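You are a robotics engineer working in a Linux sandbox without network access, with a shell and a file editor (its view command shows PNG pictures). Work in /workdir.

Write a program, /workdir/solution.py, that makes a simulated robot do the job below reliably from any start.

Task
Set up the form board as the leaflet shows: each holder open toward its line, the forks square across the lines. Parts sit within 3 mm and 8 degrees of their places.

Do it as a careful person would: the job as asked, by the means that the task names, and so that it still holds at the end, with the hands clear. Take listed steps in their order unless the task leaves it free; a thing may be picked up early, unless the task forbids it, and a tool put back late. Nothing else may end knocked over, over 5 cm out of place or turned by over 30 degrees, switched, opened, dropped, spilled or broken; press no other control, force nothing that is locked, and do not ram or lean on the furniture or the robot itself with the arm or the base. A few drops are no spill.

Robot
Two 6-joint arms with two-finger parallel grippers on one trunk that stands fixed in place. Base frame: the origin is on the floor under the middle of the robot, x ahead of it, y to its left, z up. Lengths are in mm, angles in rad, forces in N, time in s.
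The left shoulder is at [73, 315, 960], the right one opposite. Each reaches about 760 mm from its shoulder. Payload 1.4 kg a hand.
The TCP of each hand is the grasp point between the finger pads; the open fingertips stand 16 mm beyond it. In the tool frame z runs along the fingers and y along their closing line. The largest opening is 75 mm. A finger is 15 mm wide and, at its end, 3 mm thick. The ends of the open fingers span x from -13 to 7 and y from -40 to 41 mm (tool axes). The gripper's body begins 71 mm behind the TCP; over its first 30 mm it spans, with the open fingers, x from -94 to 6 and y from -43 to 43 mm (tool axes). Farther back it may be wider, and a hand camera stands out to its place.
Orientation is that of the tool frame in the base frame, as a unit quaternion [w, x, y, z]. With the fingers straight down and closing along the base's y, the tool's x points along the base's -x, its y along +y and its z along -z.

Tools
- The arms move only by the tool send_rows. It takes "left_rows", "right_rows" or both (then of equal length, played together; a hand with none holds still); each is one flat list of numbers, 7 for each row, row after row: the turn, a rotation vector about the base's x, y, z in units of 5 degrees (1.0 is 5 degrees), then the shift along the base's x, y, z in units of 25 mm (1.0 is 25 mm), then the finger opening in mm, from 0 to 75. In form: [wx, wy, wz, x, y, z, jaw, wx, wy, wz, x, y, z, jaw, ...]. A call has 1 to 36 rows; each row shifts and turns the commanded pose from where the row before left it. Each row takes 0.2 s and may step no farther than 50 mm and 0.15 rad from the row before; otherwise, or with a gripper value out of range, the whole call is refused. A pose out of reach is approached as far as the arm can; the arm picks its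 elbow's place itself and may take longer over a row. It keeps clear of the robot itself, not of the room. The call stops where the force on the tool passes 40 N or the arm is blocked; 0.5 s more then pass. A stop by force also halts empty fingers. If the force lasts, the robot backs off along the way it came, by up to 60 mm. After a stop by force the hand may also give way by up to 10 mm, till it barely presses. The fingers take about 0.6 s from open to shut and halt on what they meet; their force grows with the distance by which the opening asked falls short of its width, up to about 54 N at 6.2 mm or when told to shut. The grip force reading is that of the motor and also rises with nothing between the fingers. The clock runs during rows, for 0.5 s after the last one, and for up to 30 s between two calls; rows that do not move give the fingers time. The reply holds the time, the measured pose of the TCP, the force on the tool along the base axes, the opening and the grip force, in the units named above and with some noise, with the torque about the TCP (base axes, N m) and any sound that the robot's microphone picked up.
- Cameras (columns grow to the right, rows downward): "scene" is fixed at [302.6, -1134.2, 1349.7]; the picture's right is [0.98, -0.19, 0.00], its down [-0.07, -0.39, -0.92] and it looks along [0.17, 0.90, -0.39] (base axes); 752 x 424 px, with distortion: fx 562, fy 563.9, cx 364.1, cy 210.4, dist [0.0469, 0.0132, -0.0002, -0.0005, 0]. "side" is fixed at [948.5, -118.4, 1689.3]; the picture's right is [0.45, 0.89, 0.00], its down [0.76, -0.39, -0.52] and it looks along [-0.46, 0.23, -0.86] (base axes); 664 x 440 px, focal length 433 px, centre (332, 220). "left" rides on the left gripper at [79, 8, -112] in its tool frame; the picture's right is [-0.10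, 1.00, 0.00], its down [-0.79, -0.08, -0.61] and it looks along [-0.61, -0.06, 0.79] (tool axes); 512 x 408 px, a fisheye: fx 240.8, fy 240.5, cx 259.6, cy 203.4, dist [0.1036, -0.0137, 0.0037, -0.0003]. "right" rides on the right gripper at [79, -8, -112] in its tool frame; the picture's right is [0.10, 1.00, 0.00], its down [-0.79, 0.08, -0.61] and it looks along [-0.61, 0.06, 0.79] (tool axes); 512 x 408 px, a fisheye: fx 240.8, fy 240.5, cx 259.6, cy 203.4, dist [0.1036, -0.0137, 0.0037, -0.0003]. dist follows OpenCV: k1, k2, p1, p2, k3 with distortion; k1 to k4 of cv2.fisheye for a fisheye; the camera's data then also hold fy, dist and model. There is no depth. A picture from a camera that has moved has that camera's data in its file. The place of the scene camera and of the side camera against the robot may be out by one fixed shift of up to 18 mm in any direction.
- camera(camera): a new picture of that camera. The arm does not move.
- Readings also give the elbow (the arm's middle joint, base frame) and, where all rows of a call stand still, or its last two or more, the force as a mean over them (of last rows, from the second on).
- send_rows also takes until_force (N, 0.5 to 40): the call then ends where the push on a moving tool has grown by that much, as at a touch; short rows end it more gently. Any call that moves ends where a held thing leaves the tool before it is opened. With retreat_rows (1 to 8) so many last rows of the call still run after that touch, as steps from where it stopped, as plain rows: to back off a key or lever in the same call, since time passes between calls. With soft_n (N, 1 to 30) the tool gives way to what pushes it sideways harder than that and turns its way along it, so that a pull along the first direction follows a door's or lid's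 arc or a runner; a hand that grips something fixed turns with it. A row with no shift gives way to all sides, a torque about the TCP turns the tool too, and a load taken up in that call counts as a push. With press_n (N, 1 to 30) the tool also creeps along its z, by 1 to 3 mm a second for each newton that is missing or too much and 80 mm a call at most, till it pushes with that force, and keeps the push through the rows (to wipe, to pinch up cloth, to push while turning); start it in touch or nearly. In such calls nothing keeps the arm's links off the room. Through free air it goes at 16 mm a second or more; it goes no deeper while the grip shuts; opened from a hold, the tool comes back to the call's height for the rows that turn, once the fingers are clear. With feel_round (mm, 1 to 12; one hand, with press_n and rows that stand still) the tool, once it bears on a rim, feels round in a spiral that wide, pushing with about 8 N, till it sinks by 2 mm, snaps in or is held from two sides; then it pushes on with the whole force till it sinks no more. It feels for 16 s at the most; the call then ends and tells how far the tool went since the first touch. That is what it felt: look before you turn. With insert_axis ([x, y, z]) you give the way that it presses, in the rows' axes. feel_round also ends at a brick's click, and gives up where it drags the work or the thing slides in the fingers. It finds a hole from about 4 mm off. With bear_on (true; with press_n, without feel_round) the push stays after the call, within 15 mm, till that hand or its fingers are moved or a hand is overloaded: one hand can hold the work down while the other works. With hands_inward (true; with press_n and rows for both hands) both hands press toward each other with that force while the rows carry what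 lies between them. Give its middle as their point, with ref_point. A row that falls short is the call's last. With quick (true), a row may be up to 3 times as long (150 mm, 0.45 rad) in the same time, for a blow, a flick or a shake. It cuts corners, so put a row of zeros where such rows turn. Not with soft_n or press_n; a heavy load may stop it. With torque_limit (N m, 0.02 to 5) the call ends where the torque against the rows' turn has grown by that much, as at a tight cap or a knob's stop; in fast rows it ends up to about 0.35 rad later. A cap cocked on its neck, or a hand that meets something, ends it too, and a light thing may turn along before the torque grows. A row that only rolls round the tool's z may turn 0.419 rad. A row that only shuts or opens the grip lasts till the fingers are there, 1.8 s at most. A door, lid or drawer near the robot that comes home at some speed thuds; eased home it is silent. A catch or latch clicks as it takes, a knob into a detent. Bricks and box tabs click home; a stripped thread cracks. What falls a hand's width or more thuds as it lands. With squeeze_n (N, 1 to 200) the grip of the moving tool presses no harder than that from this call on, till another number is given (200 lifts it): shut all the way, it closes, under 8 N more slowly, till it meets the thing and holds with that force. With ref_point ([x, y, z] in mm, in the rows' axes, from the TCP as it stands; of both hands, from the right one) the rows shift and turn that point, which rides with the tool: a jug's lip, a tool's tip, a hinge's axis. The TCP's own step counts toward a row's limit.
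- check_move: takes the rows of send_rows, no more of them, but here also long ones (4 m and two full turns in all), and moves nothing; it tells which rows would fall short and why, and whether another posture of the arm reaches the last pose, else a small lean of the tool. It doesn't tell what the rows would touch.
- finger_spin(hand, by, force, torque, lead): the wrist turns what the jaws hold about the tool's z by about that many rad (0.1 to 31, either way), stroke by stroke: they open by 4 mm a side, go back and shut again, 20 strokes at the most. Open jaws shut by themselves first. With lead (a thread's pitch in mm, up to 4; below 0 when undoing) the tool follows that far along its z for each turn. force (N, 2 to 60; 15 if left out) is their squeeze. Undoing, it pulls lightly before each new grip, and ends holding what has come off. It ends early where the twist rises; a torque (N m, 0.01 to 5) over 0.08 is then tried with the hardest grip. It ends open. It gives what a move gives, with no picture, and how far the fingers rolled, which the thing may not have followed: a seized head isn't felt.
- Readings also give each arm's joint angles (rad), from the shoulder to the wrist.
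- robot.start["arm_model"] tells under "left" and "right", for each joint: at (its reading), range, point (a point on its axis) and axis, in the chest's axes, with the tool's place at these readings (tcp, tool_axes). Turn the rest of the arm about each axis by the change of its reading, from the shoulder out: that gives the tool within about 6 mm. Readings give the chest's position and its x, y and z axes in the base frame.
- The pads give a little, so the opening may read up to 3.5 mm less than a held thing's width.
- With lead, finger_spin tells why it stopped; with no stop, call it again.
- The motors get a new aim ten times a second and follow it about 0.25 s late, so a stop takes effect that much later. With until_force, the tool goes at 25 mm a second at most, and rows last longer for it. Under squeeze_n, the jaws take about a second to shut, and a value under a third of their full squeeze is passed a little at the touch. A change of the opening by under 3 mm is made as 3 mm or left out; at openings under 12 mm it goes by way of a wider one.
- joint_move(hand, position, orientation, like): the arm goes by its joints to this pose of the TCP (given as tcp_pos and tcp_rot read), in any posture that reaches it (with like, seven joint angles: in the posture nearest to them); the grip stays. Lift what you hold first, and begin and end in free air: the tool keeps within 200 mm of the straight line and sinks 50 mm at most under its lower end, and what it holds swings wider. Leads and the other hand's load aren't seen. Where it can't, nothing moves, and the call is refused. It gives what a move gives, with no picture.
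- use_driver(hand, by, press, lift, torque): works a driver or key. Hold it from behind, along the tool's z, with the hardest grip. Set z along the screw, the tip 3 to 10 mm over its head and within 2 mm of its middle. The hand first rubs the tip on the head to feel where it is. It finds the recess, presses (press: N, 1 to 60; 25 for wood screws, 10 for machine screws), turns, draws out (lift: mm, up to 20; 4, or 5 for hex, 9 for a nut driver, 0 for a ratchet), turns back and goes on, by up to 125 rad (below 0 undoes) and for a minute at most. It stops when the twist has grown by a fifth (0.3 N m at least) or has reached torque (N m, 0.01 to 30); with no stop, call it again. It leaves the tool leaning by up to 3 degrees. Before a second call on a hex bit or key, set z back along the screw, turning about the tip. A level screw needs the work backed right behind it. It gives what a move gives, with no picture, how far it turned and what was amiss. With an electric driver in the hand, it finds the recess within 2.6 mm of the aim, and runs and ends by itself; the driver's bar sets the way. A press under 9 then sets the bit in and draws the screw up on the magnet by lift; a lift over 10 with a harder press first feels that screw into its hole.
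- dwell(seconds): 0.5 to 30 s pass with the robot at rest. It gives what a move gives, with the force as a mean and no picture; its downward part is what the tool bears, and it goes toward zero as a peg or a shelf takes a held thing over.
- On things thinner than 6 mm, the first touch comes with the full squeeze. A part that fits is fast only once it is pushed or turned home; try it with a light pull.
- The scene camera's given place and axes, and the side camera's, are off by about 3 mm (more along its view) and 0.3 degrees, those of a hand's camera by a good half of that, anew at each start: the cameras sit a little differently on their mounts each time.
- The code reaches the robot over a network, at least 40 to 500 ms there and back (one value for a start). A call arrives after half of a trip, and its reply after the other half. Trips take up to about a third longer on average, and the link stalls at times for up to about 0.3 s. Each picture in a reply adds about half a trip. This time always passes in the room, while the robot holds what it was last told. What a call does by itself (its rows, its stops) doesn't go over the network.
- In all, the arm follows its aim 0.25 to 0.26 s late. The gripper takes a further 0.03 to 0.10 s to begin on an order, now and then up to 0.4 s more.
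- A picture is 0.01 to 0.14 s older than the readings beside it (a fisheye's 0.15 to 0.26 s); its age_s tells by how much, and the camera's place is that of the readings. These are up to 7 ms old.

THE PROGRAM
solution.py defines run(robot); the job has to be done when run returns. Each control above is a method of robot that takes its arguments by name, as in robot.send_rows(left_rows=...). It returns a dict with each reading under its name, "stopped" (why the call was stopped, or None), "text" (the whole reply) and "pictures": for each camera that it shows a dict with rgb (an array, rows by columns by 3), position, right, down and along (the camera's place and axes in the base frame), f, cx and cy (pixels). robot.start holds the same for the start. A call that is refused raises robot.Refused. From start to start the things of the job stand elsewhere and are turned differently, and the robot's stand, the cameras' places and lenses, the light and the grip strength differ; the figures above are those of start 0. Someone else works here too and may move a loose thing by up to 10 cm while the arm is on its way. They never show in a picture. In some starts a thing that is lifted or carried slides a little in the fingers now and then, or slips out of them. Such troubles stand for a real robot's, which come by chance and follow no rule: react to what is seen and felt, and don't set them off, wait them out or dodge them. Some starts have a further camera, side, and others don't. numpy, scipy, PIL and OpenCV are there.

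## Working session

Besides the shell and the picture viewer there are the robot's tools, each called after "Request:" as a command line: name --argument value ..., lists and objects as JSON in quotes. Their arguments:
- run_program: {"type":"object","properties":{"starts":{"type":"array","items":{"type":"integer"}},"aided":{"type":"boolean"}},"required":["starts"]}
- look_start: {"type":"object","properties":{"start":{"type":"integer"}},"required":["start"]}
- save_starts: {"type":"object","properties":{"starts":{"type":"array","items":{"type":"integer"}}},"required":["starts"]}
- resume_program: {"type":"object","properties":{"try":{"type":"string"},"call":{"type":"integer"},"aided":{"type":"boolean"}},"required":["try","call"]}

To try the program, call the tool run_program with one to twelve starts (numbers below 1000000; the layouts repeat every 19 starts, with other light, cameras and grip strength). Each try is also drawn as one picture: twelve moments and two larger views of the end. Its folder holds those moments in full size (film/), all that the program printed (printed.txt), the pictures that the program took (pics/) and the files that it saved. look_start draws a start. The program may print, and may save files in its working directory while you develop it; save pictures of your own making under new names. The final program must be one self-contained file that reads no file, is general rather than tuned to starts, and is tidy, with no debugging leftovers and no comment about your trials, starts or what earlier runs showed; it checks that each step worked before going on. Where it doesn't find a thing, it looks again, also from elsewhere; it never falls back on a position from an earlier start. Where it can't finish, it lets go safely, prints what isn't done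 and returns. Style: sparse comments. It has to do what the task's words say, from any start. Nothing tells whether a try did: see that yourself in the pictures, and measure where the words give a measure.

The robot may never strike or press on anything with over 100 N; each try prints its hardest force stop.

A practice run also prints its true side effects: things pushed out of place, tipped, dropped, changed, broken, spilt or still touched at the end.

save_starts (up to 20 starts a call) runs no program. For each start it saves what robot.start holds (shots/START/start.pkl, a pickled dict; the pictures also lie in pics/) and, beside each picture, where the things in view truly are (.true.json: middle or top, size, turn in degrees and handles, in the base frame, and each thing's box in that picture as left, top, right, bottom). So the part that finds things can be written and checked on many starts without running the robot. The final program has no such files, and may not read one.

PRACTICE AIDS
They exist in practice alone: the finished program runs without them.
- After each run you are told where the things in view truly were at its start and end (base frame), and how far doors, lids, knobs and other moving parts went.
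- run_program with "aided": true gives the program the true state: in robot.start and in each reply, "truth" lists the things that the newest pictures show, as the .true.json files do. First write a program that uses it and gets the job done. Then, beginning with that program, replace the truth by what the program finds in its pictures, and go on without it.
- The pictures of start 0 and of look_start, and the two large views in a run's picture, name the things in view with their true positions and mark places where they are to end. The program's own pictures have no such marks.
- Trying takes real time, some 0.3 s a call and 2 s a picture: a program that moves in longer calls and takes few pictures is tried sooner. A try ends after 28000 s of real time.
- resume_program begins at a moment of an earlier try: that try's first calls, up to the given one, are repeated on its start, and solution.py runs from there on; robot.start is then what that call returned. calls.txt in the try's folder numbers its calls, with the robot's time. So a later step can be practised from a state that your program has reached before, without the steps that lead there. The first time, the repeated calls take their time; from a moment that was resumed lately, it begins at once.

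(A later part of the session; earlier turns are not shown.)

Request:
resume_program --try "035_start307" --call 592

```text
start 307: the program ran to its end; ended at 1762 s after 357 calls; force stops 0; side effects: none; picture: runs/045_start307/film.png
truly, at the start (base frame, mm): clip nest middle [714.0, 158.0, 762.0], turned 51.0 degrees; clip nest middle [744.0, 338.0, 762.0], turned -105.0 degrees; guide post middle [279.0, 144.0, 776.0], turned 62.0 degrees; guide post middle [351.0, 450.0, 777.0], turned 137.0 degrees; guide post middle [670.0, 231.0, 776.0], turned -15.0 degrees; guide post middle [443.0, 223.0, 760.0], turned -23.0 degrees; routing fork middle [485.0, 312.0, 783.0], turned -90.0 degrees; routing fork middle [485.0, 258.0, 783.0], turned -90.0 degrees; routing fork middle [535.0, 312.0, 783.0], turned -90.0 degrees; routing fork middle [535.0, 258.0, 783.0], turned -90.0 degrees; routing fork middle [585.0, 312.0, 783.0], turned -90.0 degrees; connector holder middle [477.0, -307.0, 758.0], turned -1.0 degrees; connector holder middle [302.0, -312.0, 758.0], turned -172.0 degrees; connector holder middle [289.0, -447.0, 762.0], turned 60.0 degrees; connector holder middle [377.0, -491.0, 762.0], turned -26.0 degrees
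truly, at the end (base frame, mm): clip nest middle [370.0, -198.0, 768.0], turned -12.0 degrees; clip nest middle [460.0, -28.0, 768.0], turned -154.0 degrees; guide post middle [489.0, -158.0, 782.0], turned -144.0 degrees; guide post middle [485.0, 44.0, 782.0], turned 141.0 degrees; guide post middle [433.0, -62.0, 782.0], turned 6.0 degrees; guide post middle [405.0, -111.0, 782.0], turned -80.0 degrees; routing fork middle [526.0, 20.0, 783.0], turned 0.0 degrees; routing fork middle [460.0, 90.0, 783.0], turned -90.0 degrees; routing fork middle [460.0, -125.0, 783.0], turned -91.0 degrees; routing fork middle [495.0, -205.0, 783.0], turned -46.0 degrees; routing fork middle [370.0, -155.0, 783.0], turned -90.0 degrees; connector holder middle [460.0, 150.0, 768.0], turned 90.0 degrees; connector holder middle [578.0, 20.0, 768.0], turned 0.0 degrees; connector holder middle [370.0, -252.0, 768.0], turned -90.0 degrees; connector holder middle [540.0, -250.0, 768.0], turned -45.0 degrees
```

```bash
cd /workdir && sed -n '2395,2540p' solution.py
```

```text
                return
            if done is False:
                part.failures += 1
                goal = None
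        self.let_go()

    def let_go(self):
        """Takes the held part over open ground, lowers it onto what is below it and opens the fingers."""
        arm, part, H = self.hold
        q = self.postures(arm, 400, (120, 200))
        below = arm.links(q)[0][:, None, :3, 3] * (1, 1, 0) + 70 * SIGHTS[::4] * (1, 1, 0)
        level = (self.ground().top(below) < 1) & (self.station.top(below) > TABLE - 1)
        order = np.argsort((self.room(arm, q, self.ground(), 75, self.load(arm)) < 14) - level.mean(1))
        with contextlib.suppress(Stopped):
            any(self.move(arm, q[k], 0) for k in order[:3])
        P = carry(arm.tool, np.vstack([self.load(arm), finger_points(arm.width), BODY_POINTS]))
        arm.glide(shift(-UP * np.clip((P[:, 2] - self.ground().top(P)).min(), 0, 250)) @ arm.tool, speed=50, free=False)
        part.T = arm.tool @ H
        self.release(arm, part, arm.width + 14, False)


# ---------------------------------------------------------------- the job

class Job(Handler):
    def open_places(self):
        return [(colour, T) for colour, T in PLACES if not any(sits(p, colour, T) for p in self.parts)]

    def clearing(self, parts, spots, within, goal):
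        """A step that takes one of the parts away from the spots, and not to the goal."""
        def gap(T):
            return norm((T[:3, 3] - spots)[:, :2]).min()

        for part in sorted((p for p in parts if gap(p.T) < within), key=lambda p: gap(p.T))[:3]:
            ground = self.ground(part)
            picks = self.picks(part, ground)
            steps = [step._replace(cost=step.cost + extra + moves) for T, extra, moves in self.waysides(part, ground, 60)
                     if min(gap(T), norm((T - goal)[:2, 3])) > 120
                     for step in [self.best_step(part, picks, T, ground)] if np.isfinite(step.cost)]
            if steps:
                return min(steps, key=lambda s: s.cost)

    def making_room(self, parts, goal):
        """A step that frees the goal or one of the parts; a placed part is moved only if it hems in all of them."""
        if not any(self.is_free(p.model, goal, self.ground(p), 1.5) for p in parts):
            return self.clearing(self.loose(), [goal[:3, 3]], 110, goal)
        hemmed = [p for p in parts if self.picks(p, self.station)]
        if not hemmed:
            return None
        others = [p for p in self.loose() if p not in parts]
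        step = self.clearing(others, [goal[:3, 3]] + [p.centre for p in hemmed], 110, goal)
        spots = [p.centre for p in hemmed if p.fit.value > 0.3 and p.fit.views > 1]
        if step is None and spots and not any(self.picks(p, self.ground(p)) for p in parts):
            step = self.clearing([p for p in self.parts if p not in self.loose() and p.relays < 3], spots, 60, goal)
        return step

    def advance(self, colour, goal):
        """Makes one move towards filling a place; False if none is found."""
        if not self.loose(colour):
            self.search(colour)
            return bool(self.loose(colour))
        self.inspect([p for p in self.loose(colour) if p.fit.views < 2])
        parts = self.loose(colour)
        if not parts:
            return True
        if not any(self.graspable(p) for p in parts) and any(p.drags < 10 and self.drag(p) for p in parts):
            return True
        step = self.plan(parts, goal)
        if step is None:
            step, goal = self.making_room(parts, goal), None
        if step is None:
            self.failed_poses = []
            self.inspect(parts)
            return False
        self.fetch(step)
        if self.hold:
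            self.deliver(step.target, goal)
        return True

    def recover(self, goal):
        """Gets back into free air after a stop or a drop."""
        if self.hold and self.hold.arm.width < 4:
            self.forget(self.hold.part, self.hold.arm.tool[:3, 3], next(self.numbers))
            self.hold = None
        for arm in self.arms:
            if not arm.parked:
                self.rise(arm, UP)
                if not self.hold:
                    self.look(arm)
        if self.hold:
            self.look_at_hold("missed")
            self.deliver(None, goal)

    def guarded(self, action, *arguments, goal=None):
        """Does something; after a stop or a drop it recovers and returns None."""
        for attempt in range(6):
            try:
                return self.recover(goal if attempt == 1 else None) if attempt else action(*arguments)
            except (Stopped, Dropped, np.linalg.LinAlgError) as trouble:
                reason = trouble
        raise Unfinished(f"the arm did not get free: {reason}")

    def fill(self, colour, goal):
        idle, self.failed_poses = 0, []
        for _ in range(14):
            if idle >= 2 or any(sits(p, colour, goal) for p in self.parts):
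                break
            idle += self.guarded(self.advance, colour, goal, goal=goal) is False

    def work(self):
        self.find_board()
        self.guarded(self.survey, self.bench_points(), 1.1, 6)
        self.take_stock()
        for colour in STOCK:
            if self.missing(colour) > 0:
                self.guarded(self.search, colour)
        self.guarded(self.inspect, [p for p in self.parts if p.fit.lead < CLEAR_LEAD])
        for _ in range(3):
            for colour, goal in sorted(self.open_places(), key=lambda p: (list(STOCK).index(p[0]), -p[1][0, 3])):
                self.fill(colour, goal)
            self.guarded(self.inspect, [p for p in self.parts if BOARD.distance(p.centre * (1, 1, 0)) <= 0])
            if not self.open_places():
                break

    def stow(self):
        if self.hold:
            self.let_go()
        for arm in self.busiest_first():
            self.park(arm)

    def finish(self):
        for _ in range(3):
            self.guarded(self.stow)


def run(robot):
    job = Job(robot)
    for stage in (job.work, job.finish):
        try:
            stage()
        except Exception as reason:
            print("Stopped early:", repr(reason))
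    for colour, T in job.open_places():
        print(f"Not done: the {colour} {MODELS[colour].kind} at ({T[0, 3]:.0f}, {T[1, 3]:.0f}) on the board")
```

```bash
cd /workdir && md5sum solution.py dev/final_c.py runs/044_start334/solution.py && grep -c "#dev" solution.py; python3 -m py_compile solution.py && echo compiles
```

```text
27e8efb9cffcd1a7315581149ec3868b  solution.py
27e8efb9cffcd1a7315581149ec3868b  dev/final_c.py
27e8efb9cffcd1a7315581149ec3868b  runs/044_start334/solution.py
0
compiles
```

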